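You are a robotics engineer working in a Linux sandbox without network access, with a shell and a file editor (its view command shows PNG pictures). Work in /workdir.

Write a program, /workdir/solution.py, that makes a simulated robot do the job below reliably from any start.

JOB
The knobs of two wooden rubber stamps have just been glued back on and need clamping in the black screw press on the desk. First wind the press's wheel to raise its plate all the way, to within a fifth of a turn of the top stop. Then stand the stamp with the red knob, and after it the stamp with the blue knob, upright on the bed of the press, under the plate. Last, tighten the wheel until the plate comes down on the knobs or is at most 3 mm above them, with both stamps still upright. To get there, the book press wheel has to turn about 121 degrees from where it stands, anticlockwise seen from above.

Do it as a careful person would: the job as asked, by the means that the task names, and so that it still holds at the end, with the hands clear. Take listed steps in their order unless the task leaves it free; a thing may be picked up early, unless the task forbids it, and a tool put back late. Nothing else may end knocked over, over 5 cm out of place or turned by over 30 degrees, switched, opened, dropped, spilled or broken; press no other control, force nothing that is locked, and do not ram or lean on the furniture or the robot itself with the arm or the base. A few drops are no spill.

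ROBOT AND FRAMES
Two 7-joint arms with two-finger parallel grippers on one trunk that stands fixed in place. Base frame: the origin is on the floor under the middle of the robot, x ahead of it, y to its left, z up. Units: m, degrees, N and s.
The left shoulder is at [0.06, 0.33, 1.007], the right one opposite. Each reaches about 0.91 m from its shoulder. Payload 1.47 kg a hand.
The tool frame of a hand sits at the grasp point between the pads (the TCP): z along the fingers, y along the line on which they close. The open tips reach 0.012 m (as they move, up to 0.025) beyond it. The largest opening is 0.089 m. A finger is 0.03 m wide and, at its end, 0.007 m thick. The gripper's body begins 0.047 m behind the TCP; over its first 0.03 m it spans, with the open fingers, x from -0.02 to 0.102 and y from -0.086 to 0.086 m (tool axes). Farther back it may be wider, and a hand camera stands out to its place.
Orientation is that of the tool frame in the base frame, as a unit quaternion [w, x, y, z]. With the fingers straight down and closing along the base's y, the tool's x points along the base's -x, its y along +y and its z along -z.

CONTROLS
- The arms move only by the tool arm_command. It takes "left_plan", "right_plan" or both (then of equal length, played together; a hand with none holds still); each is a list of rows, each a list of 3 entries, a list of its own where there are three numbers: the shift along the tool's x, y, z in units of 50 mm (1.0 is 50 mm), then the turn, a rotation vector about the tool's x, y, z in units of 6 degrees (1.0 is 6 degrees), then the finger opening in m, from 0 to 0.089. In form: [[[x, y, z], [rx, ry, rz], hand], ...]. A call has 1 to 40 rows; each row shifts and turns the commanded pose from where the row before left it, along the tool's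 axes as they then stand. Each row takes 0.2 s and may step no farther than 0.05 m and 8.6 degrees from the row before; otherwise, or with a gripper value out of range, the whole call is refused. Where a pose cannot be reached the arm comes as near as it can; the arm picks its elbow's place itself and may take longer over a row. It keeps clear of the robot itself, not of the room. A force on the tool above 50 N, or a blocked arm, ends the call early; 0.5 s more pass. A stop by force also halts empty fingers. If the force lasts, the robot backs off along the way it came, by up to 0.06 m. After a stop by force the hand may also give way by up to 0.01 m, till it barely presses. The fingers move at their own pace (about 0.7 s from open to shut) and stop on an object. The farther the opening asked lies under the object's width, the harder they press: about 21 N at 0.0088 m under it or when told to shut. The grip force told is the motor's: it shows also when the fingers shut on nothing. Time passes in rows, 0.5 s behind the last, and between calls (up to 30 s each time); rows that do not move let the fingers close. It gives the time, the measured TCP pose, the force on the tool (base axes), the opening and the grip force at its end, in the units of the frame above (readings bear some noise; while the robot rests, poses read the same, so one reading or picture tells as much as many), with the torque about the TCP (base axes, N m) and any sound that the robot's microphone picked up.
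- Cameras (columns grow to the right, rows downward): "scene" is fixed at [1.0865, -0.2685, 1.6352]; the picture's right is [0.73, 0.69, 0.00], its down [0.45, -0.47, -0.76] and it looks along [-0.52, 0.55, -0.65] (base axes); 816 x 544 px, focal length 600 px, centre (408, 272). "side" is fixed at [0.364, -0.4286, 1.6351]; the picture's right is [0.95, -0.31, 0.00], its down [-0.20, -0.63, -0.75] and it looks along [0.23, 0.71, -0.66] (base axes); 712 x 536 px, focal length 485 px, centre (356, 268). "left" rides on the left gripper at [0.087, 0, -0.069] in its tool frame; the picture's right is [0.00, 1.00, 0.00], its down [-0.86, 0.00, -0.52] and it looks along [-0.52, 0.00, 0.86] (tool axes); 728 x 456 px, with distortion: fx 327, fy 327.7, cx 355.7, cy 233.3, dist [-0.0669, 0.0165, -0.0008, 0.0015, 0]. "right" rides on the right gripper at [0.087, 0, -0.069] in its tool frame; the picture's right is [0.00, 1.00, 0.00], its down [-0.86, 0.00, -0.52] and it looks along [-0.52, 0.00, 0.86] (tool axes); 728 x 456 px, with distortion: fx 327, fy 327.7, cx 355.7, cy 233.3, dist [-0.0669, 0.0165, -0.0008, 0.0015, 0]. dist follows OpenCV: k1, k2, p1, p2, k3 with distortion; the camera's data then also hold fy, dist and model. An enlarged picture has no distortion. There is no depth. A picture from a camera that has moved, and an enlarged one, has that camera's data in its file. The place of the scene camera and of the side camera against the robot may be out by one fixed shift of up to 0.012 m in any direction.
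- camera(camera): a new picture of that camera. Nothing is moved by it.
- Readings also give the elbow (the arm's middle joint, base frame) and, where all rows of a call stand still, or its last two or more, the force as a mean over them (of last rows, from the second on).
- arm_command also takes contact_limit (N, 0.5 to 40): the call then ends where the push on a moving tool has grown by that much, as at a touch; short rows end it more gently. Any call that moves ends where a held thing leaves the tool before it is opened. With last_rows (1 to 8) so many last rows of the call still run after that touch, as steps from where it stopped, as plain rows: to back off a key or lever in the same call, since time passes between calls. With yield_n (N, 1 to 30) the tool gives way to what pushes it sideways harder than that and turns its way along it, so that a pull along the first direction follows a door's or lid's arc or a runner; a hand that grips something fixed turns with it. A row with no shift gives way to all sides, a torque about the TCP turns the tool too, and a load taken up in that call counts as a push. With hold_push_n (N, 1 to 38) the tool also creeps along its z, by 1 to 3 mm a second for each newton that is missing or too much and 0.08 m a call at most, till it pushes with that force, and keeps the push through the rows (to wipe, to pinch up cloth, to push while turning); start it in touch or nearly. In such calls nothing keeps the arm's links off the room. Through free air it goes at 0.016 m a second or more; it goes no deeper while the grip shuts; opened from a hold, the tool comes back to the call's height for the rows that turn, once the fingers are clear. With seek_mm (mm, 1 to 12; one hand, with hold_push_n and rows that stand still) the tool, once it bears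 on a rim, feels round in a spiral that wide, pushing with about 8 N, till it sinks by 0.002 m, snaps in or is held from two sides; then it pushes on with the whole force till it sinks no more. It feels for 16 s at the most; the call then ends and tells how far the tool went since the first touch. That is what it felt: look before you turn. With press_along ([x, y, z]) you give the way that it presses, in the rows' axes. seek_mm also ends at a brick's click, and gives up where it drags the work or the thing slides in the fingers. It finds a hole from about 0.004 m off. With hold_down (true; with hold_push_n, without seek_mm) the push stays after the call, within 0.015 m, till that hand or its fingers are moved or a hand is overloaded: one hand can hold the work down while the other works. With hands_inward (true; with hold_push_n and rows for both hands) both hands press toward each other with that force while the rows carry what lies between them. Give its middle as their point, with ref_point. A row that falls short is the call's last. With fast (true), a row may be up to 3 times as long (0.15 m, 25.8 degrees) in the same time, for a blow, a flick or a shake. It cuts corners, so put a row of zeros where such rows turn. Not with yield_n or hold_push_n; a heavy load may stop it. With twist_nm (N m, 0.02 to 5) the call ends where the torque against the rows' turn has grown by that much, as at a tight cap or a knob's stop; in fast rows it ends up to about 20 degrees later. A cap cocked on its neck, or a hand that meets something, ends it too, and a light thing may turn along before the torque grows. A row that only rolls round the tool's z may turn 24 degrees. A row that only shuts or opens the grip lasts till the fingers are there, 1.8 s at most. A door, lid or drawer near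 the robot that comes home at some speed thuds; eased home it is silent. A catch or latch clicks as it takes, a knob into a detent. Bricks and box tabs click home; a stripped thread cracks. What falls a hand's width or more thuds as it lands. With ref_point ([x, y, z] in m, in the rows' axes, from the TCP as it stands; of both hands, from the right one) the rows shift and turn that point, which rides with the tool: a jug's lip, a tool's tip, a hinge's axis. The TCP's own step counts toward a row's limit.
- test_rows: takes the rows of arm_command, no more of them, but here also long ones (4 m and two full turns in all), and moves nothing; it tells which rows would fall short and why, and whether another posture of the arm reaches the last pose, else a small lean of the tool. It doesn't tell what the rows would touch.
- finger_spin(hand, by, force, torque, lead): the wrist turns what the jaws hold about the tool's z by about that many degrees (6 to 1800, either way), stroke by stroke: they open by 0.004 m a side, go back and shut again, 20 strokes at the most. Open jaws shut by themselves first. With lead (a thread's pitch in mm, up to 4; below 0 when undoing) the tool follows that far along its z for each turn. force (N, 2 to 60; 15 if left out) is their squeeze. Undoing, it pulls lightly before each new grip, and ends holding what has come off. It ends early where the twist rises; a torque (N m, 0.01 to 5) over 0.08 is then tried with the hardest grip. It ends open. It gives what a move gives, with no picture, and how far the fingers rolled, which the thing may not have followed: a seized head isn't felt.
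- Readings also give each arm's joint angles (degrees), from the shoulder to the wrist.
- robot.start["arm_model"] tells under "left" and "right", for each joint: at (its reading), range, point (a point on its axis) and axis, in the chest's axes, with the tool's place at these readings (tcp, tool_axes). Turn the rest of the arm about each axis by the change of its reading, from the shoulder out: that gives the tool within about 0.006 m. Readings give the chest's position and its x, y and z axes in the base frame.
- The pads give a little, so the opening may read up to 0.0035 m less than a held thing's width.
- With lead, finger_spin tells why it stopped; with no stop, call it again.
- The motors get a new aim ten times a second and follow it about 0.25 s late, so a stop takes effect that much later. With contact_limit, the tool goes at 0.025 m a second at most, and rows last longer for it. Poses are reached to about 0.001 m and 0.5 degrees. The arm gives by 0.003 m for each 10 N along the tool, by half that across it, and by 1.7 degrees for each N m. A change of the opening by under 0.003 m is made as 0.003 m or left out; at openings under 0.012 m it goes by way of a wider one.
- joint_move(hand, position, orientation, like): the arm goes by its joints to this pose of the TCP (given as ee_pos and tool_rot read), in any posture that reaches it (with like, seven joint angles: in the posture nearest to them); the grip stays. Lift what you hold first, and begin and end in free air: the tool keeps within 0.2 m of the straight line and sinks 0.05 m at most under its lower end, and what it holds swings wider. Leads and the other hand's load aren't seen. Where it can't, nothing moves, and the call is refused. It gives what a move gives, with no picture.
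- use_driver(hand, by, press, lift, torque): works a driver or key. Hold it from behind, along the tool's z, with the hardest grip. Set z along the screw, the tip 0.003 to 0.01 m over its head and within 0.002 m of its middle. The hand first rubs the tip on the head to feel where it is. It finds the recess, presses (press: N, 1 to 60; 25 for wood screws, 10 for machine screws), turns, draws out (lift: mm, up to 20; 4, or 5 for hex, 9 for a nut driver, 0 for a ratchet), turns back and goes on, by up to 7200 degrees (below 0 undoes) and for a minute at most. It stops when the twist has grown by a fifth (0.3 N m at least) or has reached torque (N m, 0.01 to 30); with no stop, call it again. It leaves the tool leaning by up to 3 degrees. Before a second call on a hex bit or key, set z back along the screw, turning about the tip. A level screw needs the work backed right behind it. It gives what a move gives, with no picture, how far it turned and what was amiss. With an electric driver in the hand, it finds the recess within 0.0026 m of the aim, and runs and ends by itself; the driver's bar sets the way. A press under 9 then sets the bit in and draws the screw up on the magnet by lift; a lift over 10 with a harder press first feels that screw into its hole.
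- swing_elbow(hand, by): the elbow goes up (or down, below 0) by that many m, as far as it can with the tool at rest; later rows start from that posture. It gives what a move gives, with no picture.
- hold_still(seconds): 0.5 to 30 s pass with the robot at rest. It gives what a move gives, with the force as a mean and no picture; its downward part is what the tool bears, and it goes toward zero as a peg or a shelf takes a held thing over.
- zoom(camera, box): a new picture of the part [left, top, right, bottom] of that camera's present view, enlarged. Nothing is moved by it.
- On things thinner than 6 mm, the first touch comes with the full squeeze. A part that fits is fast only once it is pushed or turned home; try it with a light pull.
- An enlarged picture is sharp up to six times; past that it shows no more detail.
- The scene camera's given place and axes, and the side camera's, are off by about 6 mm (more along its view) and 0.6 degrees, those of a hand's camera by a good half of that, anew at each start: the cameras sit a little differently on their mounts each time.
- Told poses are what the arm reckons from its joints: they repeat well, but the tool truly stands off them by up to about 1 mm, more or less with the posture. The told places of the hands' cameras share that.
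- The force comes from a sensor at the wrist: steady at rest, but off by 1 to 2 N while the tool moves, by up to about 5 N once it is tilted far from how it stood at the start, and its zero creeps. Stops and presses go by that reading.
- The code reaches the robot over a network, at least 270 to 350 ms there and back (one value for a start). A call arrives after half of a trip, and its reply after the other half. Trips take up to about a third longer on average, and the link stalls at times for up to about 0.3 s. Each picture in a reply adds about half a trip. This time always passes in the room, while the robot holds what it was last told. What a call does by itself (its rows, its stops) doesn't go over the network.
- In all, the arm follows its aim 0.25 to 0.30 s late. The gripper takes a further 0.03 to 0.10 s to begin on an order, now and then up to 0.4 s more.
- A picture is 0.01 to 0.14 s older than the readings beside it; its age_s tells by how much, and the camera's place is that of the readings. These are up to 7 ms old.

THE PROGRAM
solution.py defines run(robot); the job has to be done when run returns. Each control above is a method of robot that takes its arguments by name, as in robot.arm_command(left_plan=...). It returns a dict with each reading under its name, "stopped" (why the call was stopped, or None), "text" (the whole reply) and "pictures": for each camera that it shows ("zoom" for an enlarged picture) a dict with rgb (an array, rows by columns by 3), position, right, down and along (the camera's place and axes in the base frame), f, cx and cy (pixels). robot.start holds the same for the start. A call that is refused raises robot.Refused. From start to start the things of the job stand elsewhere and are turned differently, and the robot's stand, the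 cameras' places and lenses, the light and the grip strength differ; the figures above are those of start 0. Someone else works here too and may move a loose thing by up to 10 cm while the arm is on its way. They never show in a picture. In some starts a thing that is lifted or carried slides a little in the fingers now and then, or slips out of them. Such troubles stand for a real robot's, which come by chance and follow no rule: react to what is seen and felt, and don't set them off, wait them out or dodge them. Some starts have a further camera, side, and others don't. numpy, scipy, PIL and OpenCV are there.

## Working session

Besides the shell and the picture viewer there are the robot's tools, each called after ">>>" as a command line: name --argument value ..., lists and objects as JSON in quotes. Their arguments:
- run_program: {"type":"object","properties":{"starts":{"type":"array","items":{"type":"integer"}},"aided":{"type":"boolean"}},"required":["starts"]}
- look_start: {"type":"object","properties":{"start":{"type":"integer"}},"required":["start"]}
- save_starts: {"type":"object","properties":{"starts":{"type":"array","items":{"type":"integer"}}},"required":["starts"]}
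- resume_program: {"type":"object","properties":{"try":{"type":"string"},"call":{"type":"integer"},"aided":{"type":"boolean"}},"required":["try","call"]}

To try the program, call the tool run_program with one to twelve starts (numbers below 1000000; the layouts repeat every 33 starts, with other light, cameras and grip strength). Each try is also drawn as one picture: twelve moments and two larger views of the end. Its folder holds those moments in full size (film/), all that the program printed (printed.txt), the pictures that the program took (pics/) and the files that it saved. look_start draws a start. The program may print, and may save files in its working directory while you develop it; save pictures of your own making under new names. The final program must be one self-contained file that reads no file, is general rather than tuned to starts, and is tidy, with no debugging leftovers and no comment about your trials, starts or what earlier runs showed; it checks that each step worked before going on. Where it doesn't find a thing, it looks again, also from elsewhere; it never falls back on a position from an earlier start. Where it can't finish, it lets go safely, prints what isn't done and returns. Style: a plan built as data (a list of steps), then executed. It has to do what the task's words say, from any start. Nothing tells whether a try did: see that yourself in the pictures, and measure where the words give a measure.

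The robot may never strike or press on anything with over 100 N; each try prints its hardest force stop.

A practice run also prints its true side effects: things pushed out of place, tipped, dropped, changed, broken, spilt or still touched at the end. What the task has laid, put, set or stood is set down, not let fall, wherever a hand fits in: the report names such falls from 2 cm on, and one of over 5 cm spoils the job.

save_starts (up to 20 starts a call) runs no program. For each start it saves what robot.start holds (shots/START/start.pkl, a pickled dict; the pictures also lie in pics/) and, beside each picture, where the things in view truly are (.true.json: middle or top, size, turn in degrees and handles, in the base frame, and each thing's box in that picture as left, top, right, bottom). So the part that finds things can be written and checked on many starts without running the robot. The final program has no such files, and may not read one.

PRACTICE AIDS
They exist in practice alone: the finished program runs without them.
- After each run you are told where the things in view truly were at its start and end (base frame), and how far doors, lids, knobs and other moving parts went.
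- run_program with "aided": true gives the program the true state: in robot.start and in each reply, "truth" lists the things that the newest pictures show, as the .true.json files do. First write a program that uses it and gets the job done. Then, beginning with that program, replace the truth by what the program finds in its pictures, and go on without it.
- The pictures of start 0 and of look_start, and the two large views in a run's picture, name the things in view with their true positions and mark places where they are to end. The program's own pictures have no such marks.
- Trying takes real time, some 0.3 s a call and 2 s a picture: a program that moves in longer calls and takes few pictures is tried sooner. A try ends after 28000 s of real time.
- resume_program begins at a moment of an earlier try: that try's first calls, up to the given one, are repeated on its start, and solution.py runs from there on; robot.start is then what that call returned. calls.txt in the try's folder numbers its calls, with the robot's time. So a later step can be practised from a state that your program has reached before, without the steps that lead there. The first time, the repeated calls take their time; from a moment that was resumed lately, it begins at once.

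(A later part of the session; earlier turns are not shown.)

```bash
cd /workdir && cat parts/c_arm.py parts/d_paths.py
```

```text
# ---------------------------------------------------------------- the arms

def hand_balls(opening):
    """The hand as balls in the tool frame: x, y, z, radius."""
    y = opening / 2
    pair = [(0.009, y + 0.004, 0.017, 0.006), (-0.009, y + 0.004, 0.017, 0.006),
            (0.009, y + 0.006, -0.005, 0.007), (-0.009, y + 0.006, -0.005, 0.007),
            (0, 0.85 * y + 0.022, -0.028, 0.014), (0, 0.7 * y + 0.041, -0.049, 0.014),
            (0, 0.2 * y + 0.045, -0.068, 0.013),
            (0.019, 0.032, -0.056, 0.009), (0.003, 0.025, -0.074, 0.025), (0, 0.025, -0.11, 0.033),
            (-0.046, 0.01, -0.097, 0.014), (-0.046, 0.01, -0.116, 0.014)]
    middle = [(0.003, 0, -0.074, 0.025), (0.087, 0, -0.086, 0.024), (0.055, 0, -0.112, 0.012),
              (0, 0, -0.16, 0.042), (0, 0, -0.21, 0.042), (0, 0, -0.25, 0.048)]
    return np.array(pair + [(x, -y, z, r) for x, y, z, r in pair] + middle)


class Arm:
    """Kinematics of one arm, for many postures at a time."""

    LINK_RADII = np.array([0.07, 0.075, 0.07, 0.06, 0.055, 0.075])

    def __init__(self, start, side):
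        model = start["arm_model"][side]
        chest, axes = np.array(start["chest position"]), np.array(start["chest axes"])
        self.zero = np.array(model["at"])
        self.low, self.high = np.array(model["range"], float).T
        self.points = np.array(model["point"]) @ axes + chest
        self.axes = unit(np.array(model["axis"]) @ axes)
        self.tcp = np.array(model["tcp"]) @ axes + chest
        self.tool = Rotation.from_matrix((np.array(model["tool_axes"]) @ axes).T).as_matrix()
        self.shoulder = self.points[0]
        self.cross = np.cross(np.eye(3), self.axes[:, None])
        self.refused = []       # postures that a joint move would not go to

    def forward(self, q):
        """TCP, tool axes, and a point and the axis of each joint."""
        angles = np.radians(q - self.zero)
        turn, shift = np.tile(np.eye(3), (len(q), 1, 1)), np.zeros((len(q), 3))
        points, axes = [], []
        for point, axis, k, a in zip(self.points, self.axes, self.cross, angles.T):
            points.append(turn @ point + shift)
            axes.append(turn @ axis)
            turn = turn @ (np.eye(3) + np.sin(a)[:, None, None] * k + (1 - np.cos(a))[:, None, None] * (k @ k))
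            shift = points[-1] - turn @ point
        return turn @ self.tcp + shift, turn @ self.tool, np.stack(points, 1), np.stack(axes, 1)

    def solve(self, q, pose, rounds):
        """Go to pose with the least joint motion, as the arm does; gives the postures and their miss."""
        for left in range(rounds, -1, -1):
            tcp, tool, points, axes = self.forward(q)
            miss = np.hstack([pose[0] - tcp, 0.15 * np.cross(tool, pose[1], axis=-2).sum(-1)])
            if left == 0:
                return q, np.linalg.norm(miss, axis=1) + 0.01 * np.linalg.norm(tool - pose[1], axis=(1, 2))
            jac = np.concatenate([np.cross(axes, tcp[:, None] - points), 0.3 * axes], 2)
            gain = np.linalg.solve(jac.transpose(0, 2, 1) @ jac + 1e-4 * np.eye(6), miss[..., None])
            step = np.degrees(jac @ gain)[..., 0]
            step *= 25 / np.maximum(25, np.abs(step).max(1, keepdims=True))
            q = np.clip(q + step, self.low, self.high)

    def slack(self, q):
        """Degrees to the nearest joint limit or to the stretched elbow."""
        return np.minimum(np.minimum(q - self.low, self.high - q).min(1), q[:, 3] - 27)

    def ease(self, q):
        """Above zero for postures that a joint move goes to: the elbow over the wrist or pointing upward."""
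        points = self.forward(q)[2]
        line, elbow = unit(points[:, 4] - self.shoulder), points[:, 3] - self.shoulder
        out, upward = (unit(v - line * (v * line).sum(1, keepdims=True)) for v in (elbow, UP))
        raised = np.maximum((out * upward).sum(1) - 0.55, 5 * (points[:, 3, 2] - points[:, 4, 2]))
        return np.min([raised] + [np.abs(q - posture).max(1) / 25 - 1 for posture in self.refused], 0)

    def balls(self, q, opening):
        """Middles of the balls of the links and of the hand."""
        tcp, tool, points, axes = self.forward(q)
        elbow, wrist = points[:, 3], points[:, 4]
        back = axes[:, 4] * np.sign(((elbow - wrist) * axes[:, 4]).sum(1))[:, None]
        links = [(points[:, 0] + points[:, 2]) / 2, elbow] + [wrist + s * back for s in (0.26, 0.17, 0.09, 0)]
        return np.stack(links, 1), tcp[:, None] + hand_balls(opening)[:, :3] @ tool.transpose(0, 2, 1)

    def postures(self, point, count, rng):
        """Random postures that face point, to start solving from."""
        q = rng.uniform([-70, -60, -100, 50, -120, -70, -120], [70, 90, 100, 160, 120, 90, 120], (count, 7))
        q[:, 0] += np.sign(self.axes[0, 2]) * bearing(point - self.shoulder)
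        flipped = rng.random(count) < 0.3
        q[flipped, 4] = wrap(q[flipped, 4] + 180)
        q[flipped, 6] = wrap(q[flipped, 6] + 180)
        return np.clip(q, self.low, self.high)


class Room:
    """What one arm has to keep clear of."""

    def __init__(self, press, solids, arm, other):
        self.press, self.arm = press, arm
        links, hand = other.arm.balls(other.joints[None], WIDE)
        balls = zip(press.local(np.vstack([links[0], hand[0, -5:]])), [*Arm.LINK_RADII, *[0.09] * 5])
        posts = zip(press.local(np.array([np.zeros(3), other.arm.shoulder])), (0.06, 0.08), (2.0, 0.35))
        self.solids = (solids + SURROUNDINGS + [(x, y, 0, 0, r, z - r, z + r) for (x, y, z), r in balls]
                       + [(x, y, 0, 0, r, 0, top) for (x, y, _), r, top in posts])

    def clearance(self, q, opening):
        """The least room round the links, and round the hand."""
        links, hand = self.arm.balls(q, opening)
        radii = hand_balls(opening)[:, 3]
        for_links = (distance_to(self.solids, self.press.local(links)) - Arm.LINK_RADII).min(1)
        for_hand = (distance_to(self.solids, self.press.local(hand)) - radii).min(1)
        outer = np.concatenate([links[:, -1:], hand[:, [0, 5, 12, 17, -5, -3, -1]]], 1)
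        column = np.minimum(outer[..., 2:], self.arm.shoulder[2]) * UP + self.arm.shoulder * (1 - UP)
        own = np.minimum(np.linalg.norm(outer - column, axis=2), np.linalg.norm(outer - links[:, :1], axis=2))
        return np.minimum(for_links, own.min(1) - 0.15), for_hand

    def rate(self, q, path, strict=True):
        """Cost of following each of a batch of paths from the postures q; infinite if it can't be done.

        A path is a list of (positions, tool axes, opening, points of the load in the tool frame).
        """
        cost, live = np.zeros(len(q)), np.arange(len(q))
        least = np.full((len(q), 3), np.inf)        # slack of the joints, room round the links and the hand
        needed = [6, 0.008, 0.002] if strict else [1, 0, -0.003]
        cost += 1.5 * (1 - np.cos(np.radians(q[:, 1]))) + 0.5 * (1 - np.cos(np.radians(q[:, 2])))
        for before, (p, r, opening, load) in zip(path[:1] + path, path):
            steps = between((before[0][live], before[1][live]), (p[live], r[live]), 0.03, 9)
            keep = np.arange(len(live))
            for step_p, step_r in steps:
                pose = step_p[keep], step_r[keep]
                after, miss = self.arm.solve(q, pose, 2)
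                links, hand = self.clearance(after, opening)
                if load is not None:
                    held = self.press.local(pose[0][:, None] + load[live] @ pose[1].transpose(0, 2, 1))
                    hand = np.minimum(hand, distance_to(self.solids, held).min(1))
                move, slack = np.abs(after - q).max(1), self.arm.slack(after)
                least[live] = np.minimum(least[live], np.stack([slack, links, hand], 1))
                cost[live] += (move / 40) ** 2 + 0.5 * np.clip(1 - hand / 0.015, 0, 1) ** 2
                fine = (miss < 0.003) & (move < 30) & (least[live] > needed).all(1)
                cost[live[~fine]] = np.inf
                q, live, keep = after[fine], live[fine], keep[fine]
                if not len(live):
                    return cost
        tight = np.clip(1 - least / [30, 0.05, 0.02], 0, 1)
        return cost + (tight ** 2) @ [3, 2, 3]

    def route(self, start, goal, opening, rng):
        """Postures that lead by straight joint moves from start to goal, the last included; else None."""
        vias = start + rng.random((1500, 1)) * (goal - start)
        vias += rng.uniform(5, 60, (1500, 1)) * rng.normal(size=(1500, 7))
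        vias = vias[(self.arm.slack(vias) > 15) & (self.arm.ease(vias) > 0.1)]
        stops = np.vstack([start, goal, vias[np.minimum(*self.clearance(vias, opening)) > 0.07][:150]])
        tcps = self.arm.forward(stops)[0]
        ends = np.maximum(np.minimum(*self.clearance(stops[:2], opening)), -0.02)
        lengths = np.linalg.norm(stops[:, None] - stops, axis=2) + 20
        lengths += 200 * np.linalg.norm(tcps[:, None] - tcps, axis=2)

        @cache
        def clear(a, b):
            """The room that is asked for grows with the distance from the route's ends."""
            q = np.linspace(stops[a], stops[b], 3 + int(np.abs(stops[a] - stops[b]).max() / 1.5))
            far = np.linalg.norm(self.arm.forward(q)[0][:, None] - tcps[:2], axis=2)
            need = np.minimum((ends + 0.15 * far).min(1) - 0.004, 0.05)
            return ((np.minimum(*self.clearance(q, opening)) > need).all()
                    and (self.arm.ease(q[np.abs(q - start).max(1) > 35]) > -0.1).all())

        for _ in range(600):
            before, way = csgraph.dijkstra(lengths, indices=0, return_predecessors=True)[1], [1]
            if before[1] < 0:
                break
            while way[0] != 0:
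                way.insert(0, before[way[0]])
            blocked = [(a, b) for a, b in zip(way, way[1:]) if not clear(a, b)]
            if not blocked:
                return stops[way[1:]]
            for a, b in blocked:
                lengths[a, b] = np.inf
        return None


class Hand:
    """Commands for one hand, and its latest readings."""

    def __init__(self, robot, side):
        self.robot, self.side, self.arm = robot, side, Arm(robot.start, side)
        self.opening = WIDE
        self.load = None                    # the stamp that it has gripped, in the tool frame
        self.camera_shift = np.zeros(3)     # from its given place to its true one, in the tool frame
        self.read(robot.start)
        self.aim = self.pose

    def read(self, reply):
        w, x, y, z = reply[self.side + "_tool_rot"]
        self.pose = np.array(reply[self.side + "_ee_pos"]), Rotation.from_quat([x, y, z, w]).as_matrix()
        self.joints = np.array(reply[self.side + "_joint angles"])
        self.force = np.array(reply[self.side + "_force"])
        self.width = reply[self.side + "_grip_width"]
        self.stopped = reply["stopped"]

    def picture(self):
        return Picture(self.robot.camera(camera=self.side)["pictures"][self.side], self)

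    def follow(self, poses, opening=None, step=0.03, turn=7.0, **limits):
        """Go straight from pose to pose; False if the call was stopped on the way."""
        self.opening = self.opening if opening is None else opening
        rows, (p, r) = [], self.aim
        for pose in poses:
            for next_p, next_r in between((p, r), pose[:2], step, turn):
                rows.append([(r.T @ (next_p - p) / 0.05).tolist(),
                             (np.degrees(turn_between(r, next_r)) / 6).tolist(), self.opening])
                p, r = next_p, next_r
        for first in range(0, len(rows), 40):
            self.read(self.robot.arm_command(**{self.side + "_plan": rows[first:first + 40]}, **limits))
            if self.stopped:
                self.aim = self.pose
                return False
        self.aim = p, r
        if np.linalg.norm(self.pose[0] - p) > 0.015 or np.linalg.norm(turn_between(self.pose[1], r)) > 0.1:
            self.aim = self.pose
            raise Trouble("the arm fell short of its aim")
        return True

    def move(self, poses, opening=None, **how):
        """Like follow, for a way that has to be free."""
        if not self.follow(poses, opening, **how):
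            raise Trouble("the hand was stopped: " + self.stopped)

    def shift(self, by, **how):
        return self.follow([(self.aim[0] + by, self.aim[1])], **how)

    def grip(self, opening):
        if opening != self.opening:
            self.follow([self.aim], opening)

    def holds(self):
        return self.opening == SHUT and self.width > 0.008

    def is_at(self, posture):
        """Whether the tool stands as it would in that posture."""
        tcp, tool, _, _ = self.arm.forward(posture[None])
        return np.linalg.norm(tcp[0] - self.pose[0]) < 0.005 and np.linalg.norm(tool[0] - self.pose[1]) < 0.05

    def swing(self, goal):
        """A straight joint move to the posture goal, in short legs; False if the arm took another or none."""
        start = self.joints
        legs = int(np.ceil((np.abs(goal - start).max() - 5) / 18))
        for leg in range(1, max(legs, not self.is_at(goal)) + 1):
            q = start + (goal - start) * leg / max(legs, 1)
            tcp, tool, _, _ = self.arm.forward(q[None])
            x, y, z, w = Rotation.from_matrix(tool[0]).as_quat().tolist()
            try:
                self.read(self.robot.joint_move(hand=self.side, position=tcp[0].tolist(),
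                                                orientation=[w, x, y, z], like=q.tolist()))
            except self.robot.Refused:
                self.arm.refused.append(q)
                return False
            self.aim = self.pose if self.stopped else (tcp[0], tool[0])
            if self.stopped:
                raise Trouble("the arm was stopped: " + self.stopped)
            if np.abs(self.joints - q).max() > 20:
                return False
        return True


# ---------------------------------------------------------------- paths
#
# A "way" holds the free choices of a path, such as the dip of the hand; its
# values are arrays, so that many ways can be tried at once.  For a carry they
# are the tool's axes in the stamp's (grasp), the knob's place in the tool frame
# (hold), the stamp's axes and place at the end (end, spot), and the course.

def pick(way, index):
    return {name: value[index] for name, value in way.items()}


def ways_to_look(press, rng, count, target, distance, elevation):
    """Random poses from which the hand's camera shows target above the fingers, and how little each is liked."""
    aside, under = rng.uniform(-80, 80, count) * rng.choice([0.3, 1], count), rng.uniform(0, 25, count)
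    farther, higher = rng.uniform(-0.2, 0.2, count), rng.uniform(-5, 5, count)
    eye = target - (distance * (1 + farther))[:, None] * tool_axes(press.yaw + aside, elevation + higher)[..., 2]
    tool = tool_axes(press.yaw + aside, elevation + higher + under - CAMERA_DIP)
    way = {"tcp": eye - tool @ CAMERA_AT, "tool": tool}
    return way, (aside / 30) ** 2 + (under / 15) ** 2 + (farther / 0.15) ** 2


def ways_to_touch(press, rng, count):
    """Random poses over the desk before the press, with the fingers pointing steeply down."""
    spot = rng.uniform([-0.225, -0.14, 0.125], [-0.185, 0.14, 0.125], (count, 3))
    aside, dip = rng.uniform(-60, 60, count), rng.uniform(55, 80, count)
    way = {"tcp": press.world(spot), "tool": tool_axes(press.yaw + aside, dip)}
    return way, (aside / 40) ** 2 + ((dip - 70) / 15) ** 2 + ((spot[:, 1] - 0.08) / 0.08) ** 2


def ways_to_wind(rng, count):
    way = {"dip": rng.uniform(20, 45, count), "aside": rng.uniform(-15, 15, count)}
    return way, ((way["dip"] - 28) / 15) ** 2 + (way["aside"] / 15) ** 2


def stroke_poses(press, shoulder, start, turn, way):
    """Poses for one stroke of the crank.  The hand turns with it, so that it can't roll in the fingers."""
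    azimuth = bearing(press.crank_at(start + turn / 2) - shoulder) + way["aside"] - turn / 2
    poses = []
    for gone in np.linspace(0, turn, 1 + int(np.ceil(abs(turn) / 6))):
        tool = tool_axes(azimuth + gone, way["dip"])
        poses.append((press.crank_at(start + gone) - CRANK_AHEAD * tool[..., 2], tool))
    return poses


def over_crank(pose):
    """The pose from which the open fingers come down round the crank."""
    return pose[0] + 0.05 * UP - 0.03 * pose[1][..., 2], pose[1]


def winding_path(press, shoulder, turn, way):
    stroke = np.sign(turn) * STROKE
    starts = press.crank + stroke * np.arange(np.ceil(turn / stroke))
    poses = [pose for start in starts for pose in stroke_poses(press, shoulder, start, stroke, way)]
    return [(*pose, AJAR, None) for pose in [over_crank(poses[0]), *poses, over_crank(poses[-1])]]


def slot_depth(dip, facing):
    """How far inside the plate's edge a held knob gets before the gripper's body nears that edge."""
    d, f = np.radians(dip), np.radians(facing)
    headroom = PLATE_UNDER - BED_TOP - KNOB_GRIP_Z - 0.006
    by_front = (0.047 + KNOB_AHEAD) * np.cos(d) - 0.028 * np.sin(d)
    by_top = (headroom - 0.028 / np.cos(d)) / np.tan(d)
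    return np.maximum(by_front, by_top) * np.cos(f) - 0.041 * np.abs(np.sin(f)) - 0.004


def lying(axis):
    """The axes of a fallen stamp: downward, across, and from foot to knob."""
    down = unit(axis * axis[..., 2:] - UP)
    return np.stack([down, np.cross(axis, down), axis], -1)


def add_detours(press, rng, stamp, way):
    """Let some ways lead round what stands between the stamp and its spot; gives the extra length."""
    count = len(way["spot"])
    start, end = (np.append(np.minimum(p[..., :1], DOORSTEP), p[..., 1:2], -1)
                  for p in (press.local(stamp.at(BULB_Z)), way["spot"]))
    via = start + rng.uniform(0.15, 0.85, (count, 1)) * (end - start)
    via[:, 0] = np.where(rng.random(count) < 0.5, via[:, 0], rng.uniform(-0.245, -0.1, count))
    way["via"] = np.append(via, np.zeros((count, 1)), 1)
    return np.hypot(*(via - start).T) + np.hypot(*(via - end).T) - np.hypot(*(end - start).T)


def ways_into_press(press, rng, stamp, other, heights, count):
    """Random ways to stand an upright stamp under the plate, leaving room for the other one."""
    dip = rng.uniform(13, 20, count)
    azimuth, facing = (rng.uniform(-most, most, count) * rng.choice([0.3, 1], count) for most in (100, 25))
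    y, depth = rng.uniform(-0.09, 0.09, count), slot_depth(dip, facing)
    way = {"grasp": tool_axes(0.0, dip), "azimuth": press.yaw + azimuth, "end": yawed(press.yaw + facing),
           "spot": np.stack([depth - PLATE[0], y, np.full(count, BED_TOP)], 1),
           "height": rng.choice(heights, count), "hold": np.full((count, 1), KNOB_AHEAD) * UP}
    dislike = (azimuth / 60) ** 2 + ((0.058 - depth) / 0.008) ** 2 + add_detours(press, rng, stamp, way) / 0.02
    if other is not None and press.under_plate(other):
        gap = np.abs(y - press.local(other.foot)[1])
        dislike += np.where(gap < 0.08, np.inf, ((gap - 0.11) / 0.025) ** 2)
    else:
        far_side = -np.sign(press.local(stamp.foot if other is None else other.foot)[1])
        dislike += ((y - 0.06 * far_side) / 0.02) ** 2
    return way, np.where(depth < 0.035, np.inf, dislike)


def ways_over_desk(press, rng, stamp, other, shoulder, aim, count):
    """Random ways to take a stamp from above and put it down on the desk.

    The aim is to "stage" it before the press, to put it "aside", to "right" it, to "turn" it as it lies,
    or to "free" a knob that the fingers can't get round, by taking one end of the block.
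    """
    here, stays_flat = press.local(stamp.at(BULB_Z)), aim in ("turn", "free")
    y = here[1] + rng.normal(0, 0.08, count) * rng.choice([0.4, 1, 2], count)
    y = rng.uniform(-0.2, 0.12, count) if aim == "stage" else np.clip(y, -0.46, 0.2)
    spot = np.stack([rng.uniform(-0.215, DOORSTEP, count), y, np.zeros(count)], 1)
    facing = bearing(press.world(spot) - shoulder) + rng.uniform(-110, 110, count)
    least, liked, most = {"right": (8, 28, 75), "turn": (-40, 0, 40), "free": (0, 0, 0)}.get(aim, (13, 55, 85))
    dip = rng.uniform(least, most, count)
    roll, spin = (0.0, 0.0) if stamp.upright else (rng.normal(0, 20, count), rng.choice([0.0, 180.0], count))
    way = {"grasp": tool_axes(roll, dip) @ yawed(spin + 90 * (aim == "free")),
           "hold": np.full((count, 1), 0.008 if stamp.upright else 0.017) * UP,
           "azimuth": bearing(stamp.foot - shoulder) + rng.uniform(-110, 110, count), "slant": rng.random((count, 2)),
           "end": lying(heading(press.yaw + rng.uniform(85, 140, count))) if stays_flat else yawed(facing),
           "spot": spot, "height": rng.choice([0.01, 0.037, 0.1], count)}
    if aim == "free":
        to_knob = rng.choice([-0.027, 0.027], (count, 1)) * [0, 1, 0] + (LYING_GRIP_Z - BLOCK_TOP / 2) * UP
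        way["hold"] += np.einsum("ni,nij->nj", to_knob, way["grasp"])
    dislike = add_detours(press, rng, stamp, way) / 0.03 + (way["height"] / 0.035) ** 2
    dislike += ((y - 0.05) / 0.04) ** 2 if aim == "stage" else np.abs(y - here[1]) / 0.1
    dislike += ((dip - liked) / 25) ** 2 + (roll / 25) ** 2
    if other is not None and not press.under_plate(other):
        gap = np.hypot(*(spot - press.local(other.at(0.04))).T[:2])
        dislike[gap < (0.17 if stays_flat or aim == "aside" else 0.11)] = np.inf
    return way, dislike


def carrying_path(press, stamp, way):
    """The named poses for taking a stamp by its knob and putting it down on its spot (press frame)."""
    along, rest = (KNOB_GRIP_Z, KNOB_GRIP_Z) if stamp.upright else (LYING_GRIP_Z, LYING_Z)
    end_rest = np.where(way["end"][:, 2:, 2] > 0.9, along, LYING_Z)
    taken = (yawed(way["azimuth"]) if stamp.upright else lying(stamp.axis)) @ way["grasp"]
    stood = way["end"] @ way["grasp"]
    halfway = taken @ Rotation.from_rotvec(turn_between(taken, stood) / 2).as_matrix()
    height = way["height"][:, None]
    block = lathe([(0, BLOCK_RADIUS), (BLOCK_TOP, BLOCK_RADIUS)]) if stamp.upright else BLOCK[:, [1, 0, 2]]
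    load = (np.vstack([block, 0.05 * UP, STAMP_HEIGHT * UP]) - along * UP) @ way["grasp"] + way["hold"][:, None]

    def holding(knob, tool, opening, load=None):
        return knob - np.einsum("nij,nj->ni", tool, way["hold"]), tool, opening, load

    def aloft(point, rest, least=0.0):
        return point * (1 - UP) + np.maximum(press.origin[2] + rest + height, least) * UP

    knob, end = stamp.at(along), press.world(way["spot"]) + end_rest * UP
    roofed = press.roofs(knob)
    out = press.way_out(knob, taken) if roofed else 0.0
    door = end + press.way_out(end, stood)
    back = door - 0.01 * press.roofs(end)[:, None] * unit(stood[..., 2] * (1 - UP))
    if not stamp.upright:
        near = 0.03 * unit(way["slant"][:, :1] * UP - taken[..., 2])
        look, opening = near - 0.08 * unit(taken[..., 2] + way["slant"][:, 1:] * heading(press.yaw)), NARROW
    elif roofed:
        look, near, opening = out, 0.8 * out, AJAR
    else:
        look, near, opening = 0.075 * UP - 0.04 * taken[..., 2], 0.045 * UP, AJAR
    return {"look": holding(knob + look, taken, WIDE),
            "near": holding(knob + near, taken, opening),
            "grip": holding(knob, taken, opening),
            "lift": holding(knob + 0.004 * UP, taken, HOLDING),
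            "free": holding(aloft(knob + out, rest, knob[2] + 0.008), taken, HOLDING),
            "via": holding(aloft(press.world(way["via"]), np.maximum(rest, end_rest)), halfway, HOLDING, load),
            "there": holding(aloft(door, end_rest), stood, HOLDING, load),
            "door": holding(door + 0.01 * UP, stood, HOLDING, load),
            "inside": holding(end + 0.003 * UP, stood, HOLDING, load),
            "down": holding(end, stood, AJAR),
            "back": holding(back, stood, AJAR),
            "away": holding(back + 0.08 * UP - 0.03 * stood[..., 2], stood, AJAR)}
```

```bash
cd /workdir && cat fuzz.py
```

```text
"""Offline stand-in robot with frequent slips and moves; real planning and real stamp perception on drawn pictures.
python fuzz.py first count [p_slip p_move]"""
import sys,time,pickle,json,traceback,io,contextlib
import final
from final import *
np.set_printoptions(precision=3,suppress=True,linewidth=200)
P_SLIP,P_MOVE=(float(v) for v in sys.argv[3:5]) if len(sys.argv)>4 else (.3,.2)
COL={'red':(175,40,40),'blue':(45,45,120)}
c_,s_=np.cos(np.radians(CAMERA_DIP)),np.sin(np.radians(CAMERA_DIP)); M=np.array([[0,1,0],[-c_,0,-s_],[-s_,0,c_]])
KP=lathe([(z,np.interp(z,*KNOB.T)) for z in np.arange(.022,.08,.006)])
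class Body:
    def __init__(s,foot,R): s.foot,s.R=np.array(foot,float),R
    def pts(s,p): return s.foot+p@s.R.T
    @property
    def st(s): return Stamp(s.foot,s.R[:,2])
class Sim:
    class Refused(Exception): pass
    def __init__(s,n,rng):
        s.rng=rng; s.start=pickle.load(open('shots/%d/start.pkl'%n,'rb')); th={}
        for c in('scene','left','right','side'):
            try: th.update({t['name']:t for t in json.load(open('shots/%d/pics/000_%s.true.json'%(n,c)))['things']})
            except FileNotFoundError: pass
        t=th['book press wheel']; o=np.array(t['pivot'])-[0,0,.291]; a=bearing(np.array(t['handles'][0])-o)
        s.P=Press(o,round(float(wrap(a-(270-t['now'])))/5)*5,0,270.)
        s.B={c:Body([*th[nm]['centre'][:2],.76],yawed(th[nm]['yaw'])) for c,nm in(('red','sold stamp'),('blue','paid stamp'))}
        s.arm={h:Arm(s.start,h) for h in('left','right')}; s.q={h:np.array(s.start[h+'_joint angles']) for h in s.arm}
        s.aim={h:s.pose(h) for h in s.arm}; s.w={h:WIDE for h in s.arm}; s.held=None; s.ev=[]; s.n=0; s.fate=None; s.armed={}
        s.cam=rng.normal(0,.002,3),Rotation.from_rotvec(rng.normal(0,.004,3)).as_matrix()
    def log(s,*a): s.ev.append('#%d '%s.n+' '.join(str(x) for x in a))
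    def pose(s,h): p,r,_,_=s.arm[h].forward(s.q[h][None]); return p[0],r[0]
    def reply(s,stopped=None):
        d={'stopped':stopped}
        for h in s.arm:
            p,r=s.pose(h); x,y,z,w=Rotation.from_matrix(r).as_quat()
            d.update({h+'_ee_pos':p,h+'_tool_rot':[w,x,y,z],h+'_joint angles':s.q[h],h+'_force':[0,0,0],h+'_grip_width':s.w[h]})
        return d
    def floor(s,pts): l=s.P.local(pts); return (l[:,2]-BED_TOP*(np.abs(l[:,:2])<BED).all(1))
    def allpts(s,b): return b.pts(np.vstack([BLOCK,KP]))
    def free(s,c,b):
        l=s.P.local(s.allpts(b)); o=s.P.local(s.allpts(s.B[OTHER[c]]))
        onbed=(np.abs(l[:,:2])<BED).all(1)
        return l[:,0].min()>-.285 and l[:,1].min()>-.53 and l[:,1].max()<.27 and (onbed.all() or not onbed.any()) and l[:,0].max()<.1 and np.linalg.norm(l[:,None,:2]-o[:,:2],axis=2).min()>.012 and np.hypot(l[:,0],np.abs(l[:,1])-.165).min()>.03
    def settle(s,c,fall,spread=.008):
        b=s.B[c]; mid=b.pts(.02*UP)
        for k in range(3000):
            p=mid+s.rng.normal(0,spread+k*2e-5,3)*(1-UP); a=s.rng.uniform(0,360)
            if fall: ax=heading(a); n=Body([*(p+.01*ax)[:2],.76+LYING_Z],np.stack([np.cross(UP,ax),UP,ax],1))
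            else: n=Body([*p[:2],.76],yawed(bearing(b.R[:,0])))
            if s.free(c,n): break
        n.foot[2]+=BED_TOP*s.P.on_bed(n.foot); s.B[c]=n; s.log(c,'FALLEN' if fall else 'stands',s.P.local(n.foot),'az %.0f'%wrap(bearing(n.R[:,2])-s.P.yaw) if fall else '')
    def touch(s,h):
        """knocks; gives a reason to stop"""
        links,hand=s.arm[h].balls(s.q[h][None],s.w[h]); rad=hand_balls(s.w[h])[:,3]
        for c,b in list(s.B.items()):
            if s.held and s.held[0]==c: continue
            d=np.linalg.norm(hand[0][:,None]-s.allpts(b),axis=2)-rad[:,None]
            if s.w[h]<.04: d[[0,1,2,3,12,13,14,15]]=1
            hit=d.min()<-.003
            if s.held: hit|=np.linalg.norm(s.allpts(s.B[s.held[0]])[:,None]-s.allpts(b),axis=2).min()<.004
            if hit and s.n>s.armed.get(('k',c),-1):
                s.armed['k',c]=s.n+1; s.log('KNOCK',c,'ball',d.min(1).argmin(),'%.3f'%d.min(),'held' if s.held else '')
                if b.st.upright: s.settle(c,True)
        gap=(distance_to(s.P.solids(),s.P.local(hand[0]))-rad).min()
        return gap
    def step(s,h,pose):
        s.q[h]=s.arm[h].solve(s.q[h][None],(pose[0][None],pose[1][None]),4)[0][0]
        if s.held and s.held[1]==h:
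            p,r=s.pose(h); b=s.B[s.held[0]]; b.foot,b.R=p+r@s.held[2],r@s.held[3]
    def meddle(s,h):
        p=s.pose(h)[0]
        for c,b in list(s.B.items()):
            near=np.linalg.norm(p-b.foot)<.2
            if near and not s.armed.get(c) and not s.held and not s.P.on_bed(b.foot) and s.rng.random()<P_MOVE and sum('MOVED' in e for e in s.ev)<2: s.armed[c,'due']=s.n+s.rng.integers(0,6)
            s.armed[c]=near
            if s.armed.get((c,'due'),1e9)<=s.n:
                del s.armed[c,'due']
                if s.held or s.P.on_bed(b.foot): continue
                hand=s.arm[h].balls(s.q[h][None],s.w[h])[1][0]; rad=hand_balls(s.w[h])[:,3]
                for _ in range(200):
                    n=Body(b.foot+s.rng.uniform(.04,.1)*heading(s.rng.uniform(0,360)),b.R)
                    if s.free(c,n) and not s.P.on_bed(n.foot) and (np.linalg.norm(hand[:,None]-s.allpts(n),axis=2)-rad[:,None]).min()>.01:
                        s.B[c]=n; s.log('MOVED',c,s.P.local(b.foot),s.P.local(n.foot)); break
    def fingers(s,h,o):
        p,r=s.pose(h)
        if o==SHUT and not s.held and s.w[h]>0:
            s.w[h]=0.
            for c,b in s.B.items():
                for pts,w in((b.pts(np.outer(np.linspace(.045,.075,7),UP)),.0275),(b.pts(np.array([[x,0,.0105] for x in np.linspace(-.028,.028,9)])),.021)):
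                    l=(pts-p)@r; ok=(np.abs(l[:,0])<.014)&(np.abs(l[:,1])<.018)&(l[:,2]>-.015)&(l[:,2]<.024)
                    if ok.any() and not s.held and (w>.025 or abs(r[:,1]@b.R[:,2])>.8):
                        b.foot=b.foot-r[:,1]*l[ok,1].mean(); s.held=[c,h,(b.foot-p)@r,r.T@b.R]; s.w[h]=w
                        s.fate=(s.rng.choice(['slip','slide']),s.rng.integers(1,70)) if s.rng.random()<P_SLIP and sum('SL' in e for e in s.ev)<4 else None
            if not s.held: s.log('empty grip')
        elif o>0:
            s.w[h]=o
            if s.held and s.held[1]==h:
                c=s.held[0]; s.held=None; b=s.B[c]; up=b.R[2,2]; hgt=s.floor(s.allpts(b)).min()
                if hgt>.01: s.log('LET FALL',c,'%.3f'%hgt)
                if up>.9: s.settle(c,False,0)
                elif abs(up)<.5 and abs(b.R[2,0])<.5:
                    ax=unit(b.R[:,2]*(1-UP)); b.R=np.stack([np.cross(UP,ax),UP,ax],1); b.foot[2]=.76+LYING_Z+BED_TOP*s.P.on_bed(b.foot); s.log(c,'laid',s.P.local(b.foot))
                else: s.settle(c,True)
    def arm_command(s,contact_limit=None,**a):
        s.n+=1; h='left' if 'left_plan' in a else 'right'; s.meddle(h); rows=a[h+'_plan']
        if not 1<=len(rows)<=40 or any(np.linalg.norm(x[0])>1.0001 or np.linalg.norm(x[1])>8.6/6 or not 0<=x[2]<=.089 or not np.isfinite(x[0]+x[1]).all() for x in rows): s.log('REFUSED'); raise s.Refused('rows')
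        for sh,tu,o in rows:
            p,r=s.aim[h]; nxt=p+r@np.array(sh)*.05,r@Rotation.from_rotvec(np.radians(6*np.array(tu))).as_matrix(); s.fingers(h,o); s.aim[h]=nxt
            gap=s.touch(h)
            for pose in between((p,r),nxt,.005,3):
                low=s.held and s.floor(s.allpts(s.B[s.held[0]])).min(); q=s.q[h]; before=s.pose(h)
                s.step(h,pose); g=s.touch(h); stop=None
                if g<-.002 and g<gap-1e-4: stop='touch'; s.log('TOUCH' if contact_limit else 'HIT','press/desk %.3f'%g,s.P.local(pose[0]))
                gap=g
                if s.held:
                    now=s.floor(s.allpts(s.B[s.held[0]])).min()
                    if now<-.002 and now<low-1e-4 and contact_limit: stop='touch'
                    if s.fate and np.linalg.norm(sh)>0 and low>.004:
                        s.fate=s.fate[0],s.fate[1]-1
                        if s.fate[1]==0:
                            kind=s.fate[0]; s.fate=None; c=s.held[0]; s.log(kind.upper(),c,'%.3f'%low)
                            if kind=='slide': s.held[2]=s.held[2]-s.pose(h)[1].T@UP*min(low,s.rng.uniform(.006,.014))
                            else:
                                s.held=None; s.w[h]=0.; s.settle(c,s.B[c].R[2,2]<.9 or s.rng.random()<.25+low*12); s.aim[h]=s.pose(h); s.armed['k',c]=s.n+1; return s.reply('left the tool')
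                if stop: s.q[h]=q; s.step(h,before); s.aim[h]=s.pose(h); return s.reply(stop)
        return s.reply()
    def joint_move(s,hand,position,orientation,like):
        s.n+=1; s.meddle(hand)
        for q in np.linspace(s.q[hand],like,5)[1:]:
            s.q[hand]=q
            if s.touch(hand)<-.002: s.log('HIT in joint move')
        s.aim[hand]=s.pose(hand); return s.reply()
    def camera(s,camera):
        s.n+=1
        if camera in s.arm:
            p,r=s.pose(camera); A=r@M.T; d=dict(position=p+r@CAMERA_AT,f=327.,cx=355.7,cy=233.3,rgb=np.zeros((456,728,3),np.uint8)); d['right'],d['down'],d['along']=A.T
            t=dict(d,position=d['position']+r@s.cam[0]); t['right'],t['down'],t['along']=(A@s.cam[1]).T
        else: d=dict(s.start['pictures'][camera]); t=d
        T=Picture(t); im=np.empty(d['rgb'].shape,np.uint8); im[:]=(165,110,62); parts=black_parts(s.P)
        im[T.cover(parts[:1])>0]=(38,33,32); L=[(np.linalg.norm(x.mean(0)-T.eye),[x],(38,33,32)) for x in parts[1:-1]]
        for c,b in s.B.items():
            above=(T.eye-b.pts(BLOCK_TOP*UP))@b.R[:,2]>0; dist=np.linalg.norm(b.pts(.03*UP)-T.eye)
            L+=[(dist,[b.pts(BLOCK)],(170,115,65)),(dist-.001*(1 if above else -1),[b.pts(k) for k in KNOB_PARTS],COL[c])]
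        for _,ps,col in sorted(L,key=lambda x:-x[0]): im[T.cover(ps)>0]=col
        if T.eye[2]>.76+PLATE_UNDER: im[T.cover(parts[-1:])>0]=(38,33,32)
        if camera in s.arm:
            y=s.w[camera]/2; f=np.vstack([box((-.012,.012),(y,y+.007),(.022-.1*y,)),box((-.014,.014),(y,y+.016),(-.02,)),box((-.014,.014),(y,y+.05),(-.05,))])
            im[T.cover([p+f*[1,k,1]@r.T for k in(1,-1)])>0]=(30,27,26)
        d['rgb']=im; s.last=im; return {'pictures':{camera:d}}
def prepare(job):
    S=job.robot; job.press=Press(S.P.origin+S.rng.normal(0,.002,3)*[1,1,.2],S.P.yaw+S.rng.normal(0,.3),0,270.)
    job.hands.sort(key=lambda h:np.linalg.norm(h.arm.shoulder-S.P.origin))
    for h in job.hands: h.camera_shift=S.cam[0]*.5
    job.stamps={c:Stamp(b.foot+S.rng.normal(0,.006,3)*(1-UP)) for c,b in S.B.items()}
PL=[(w,(lambda job:None) if f in(Job.measure_press,Job.feel_desk,Job.raise_plate,Job.tighten) else prepare if f is Job.find_press else f,a,b) for w,f,a,b in PLAN]; PLAN[:]=PL
if __name__=='__main__':
  for seed in range(int(sys.argv[1]),int(sys.argv[1])+int(sys.argv[2])):
    rng=np.random.default_rng(seed); n=int(rng.choice([20,23,30]) if rng.random()<.2 else rng.integers(33)); S=Sim(n,rng); t0=time.time()
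    final.print=lambda *a:S.log('SAYS',*a)
    try: run(S); crash=''
    except Exception: crash='CRASH '+traceback.format_exc()[-700:]
    ok=all(b.R[2,2]>.99 and (np.abs(S.P.local(b.foot)[:2])<np.array(PLATE)-.02).all() for b in S.B.values())
    print('seed',seed,'layout',n,'OK' if ok else 'FAIL','calls',S.n,'%.0fs'%(time.time()-t0),crash); print('   '+' | '.join(S.ev),flush=True)
```

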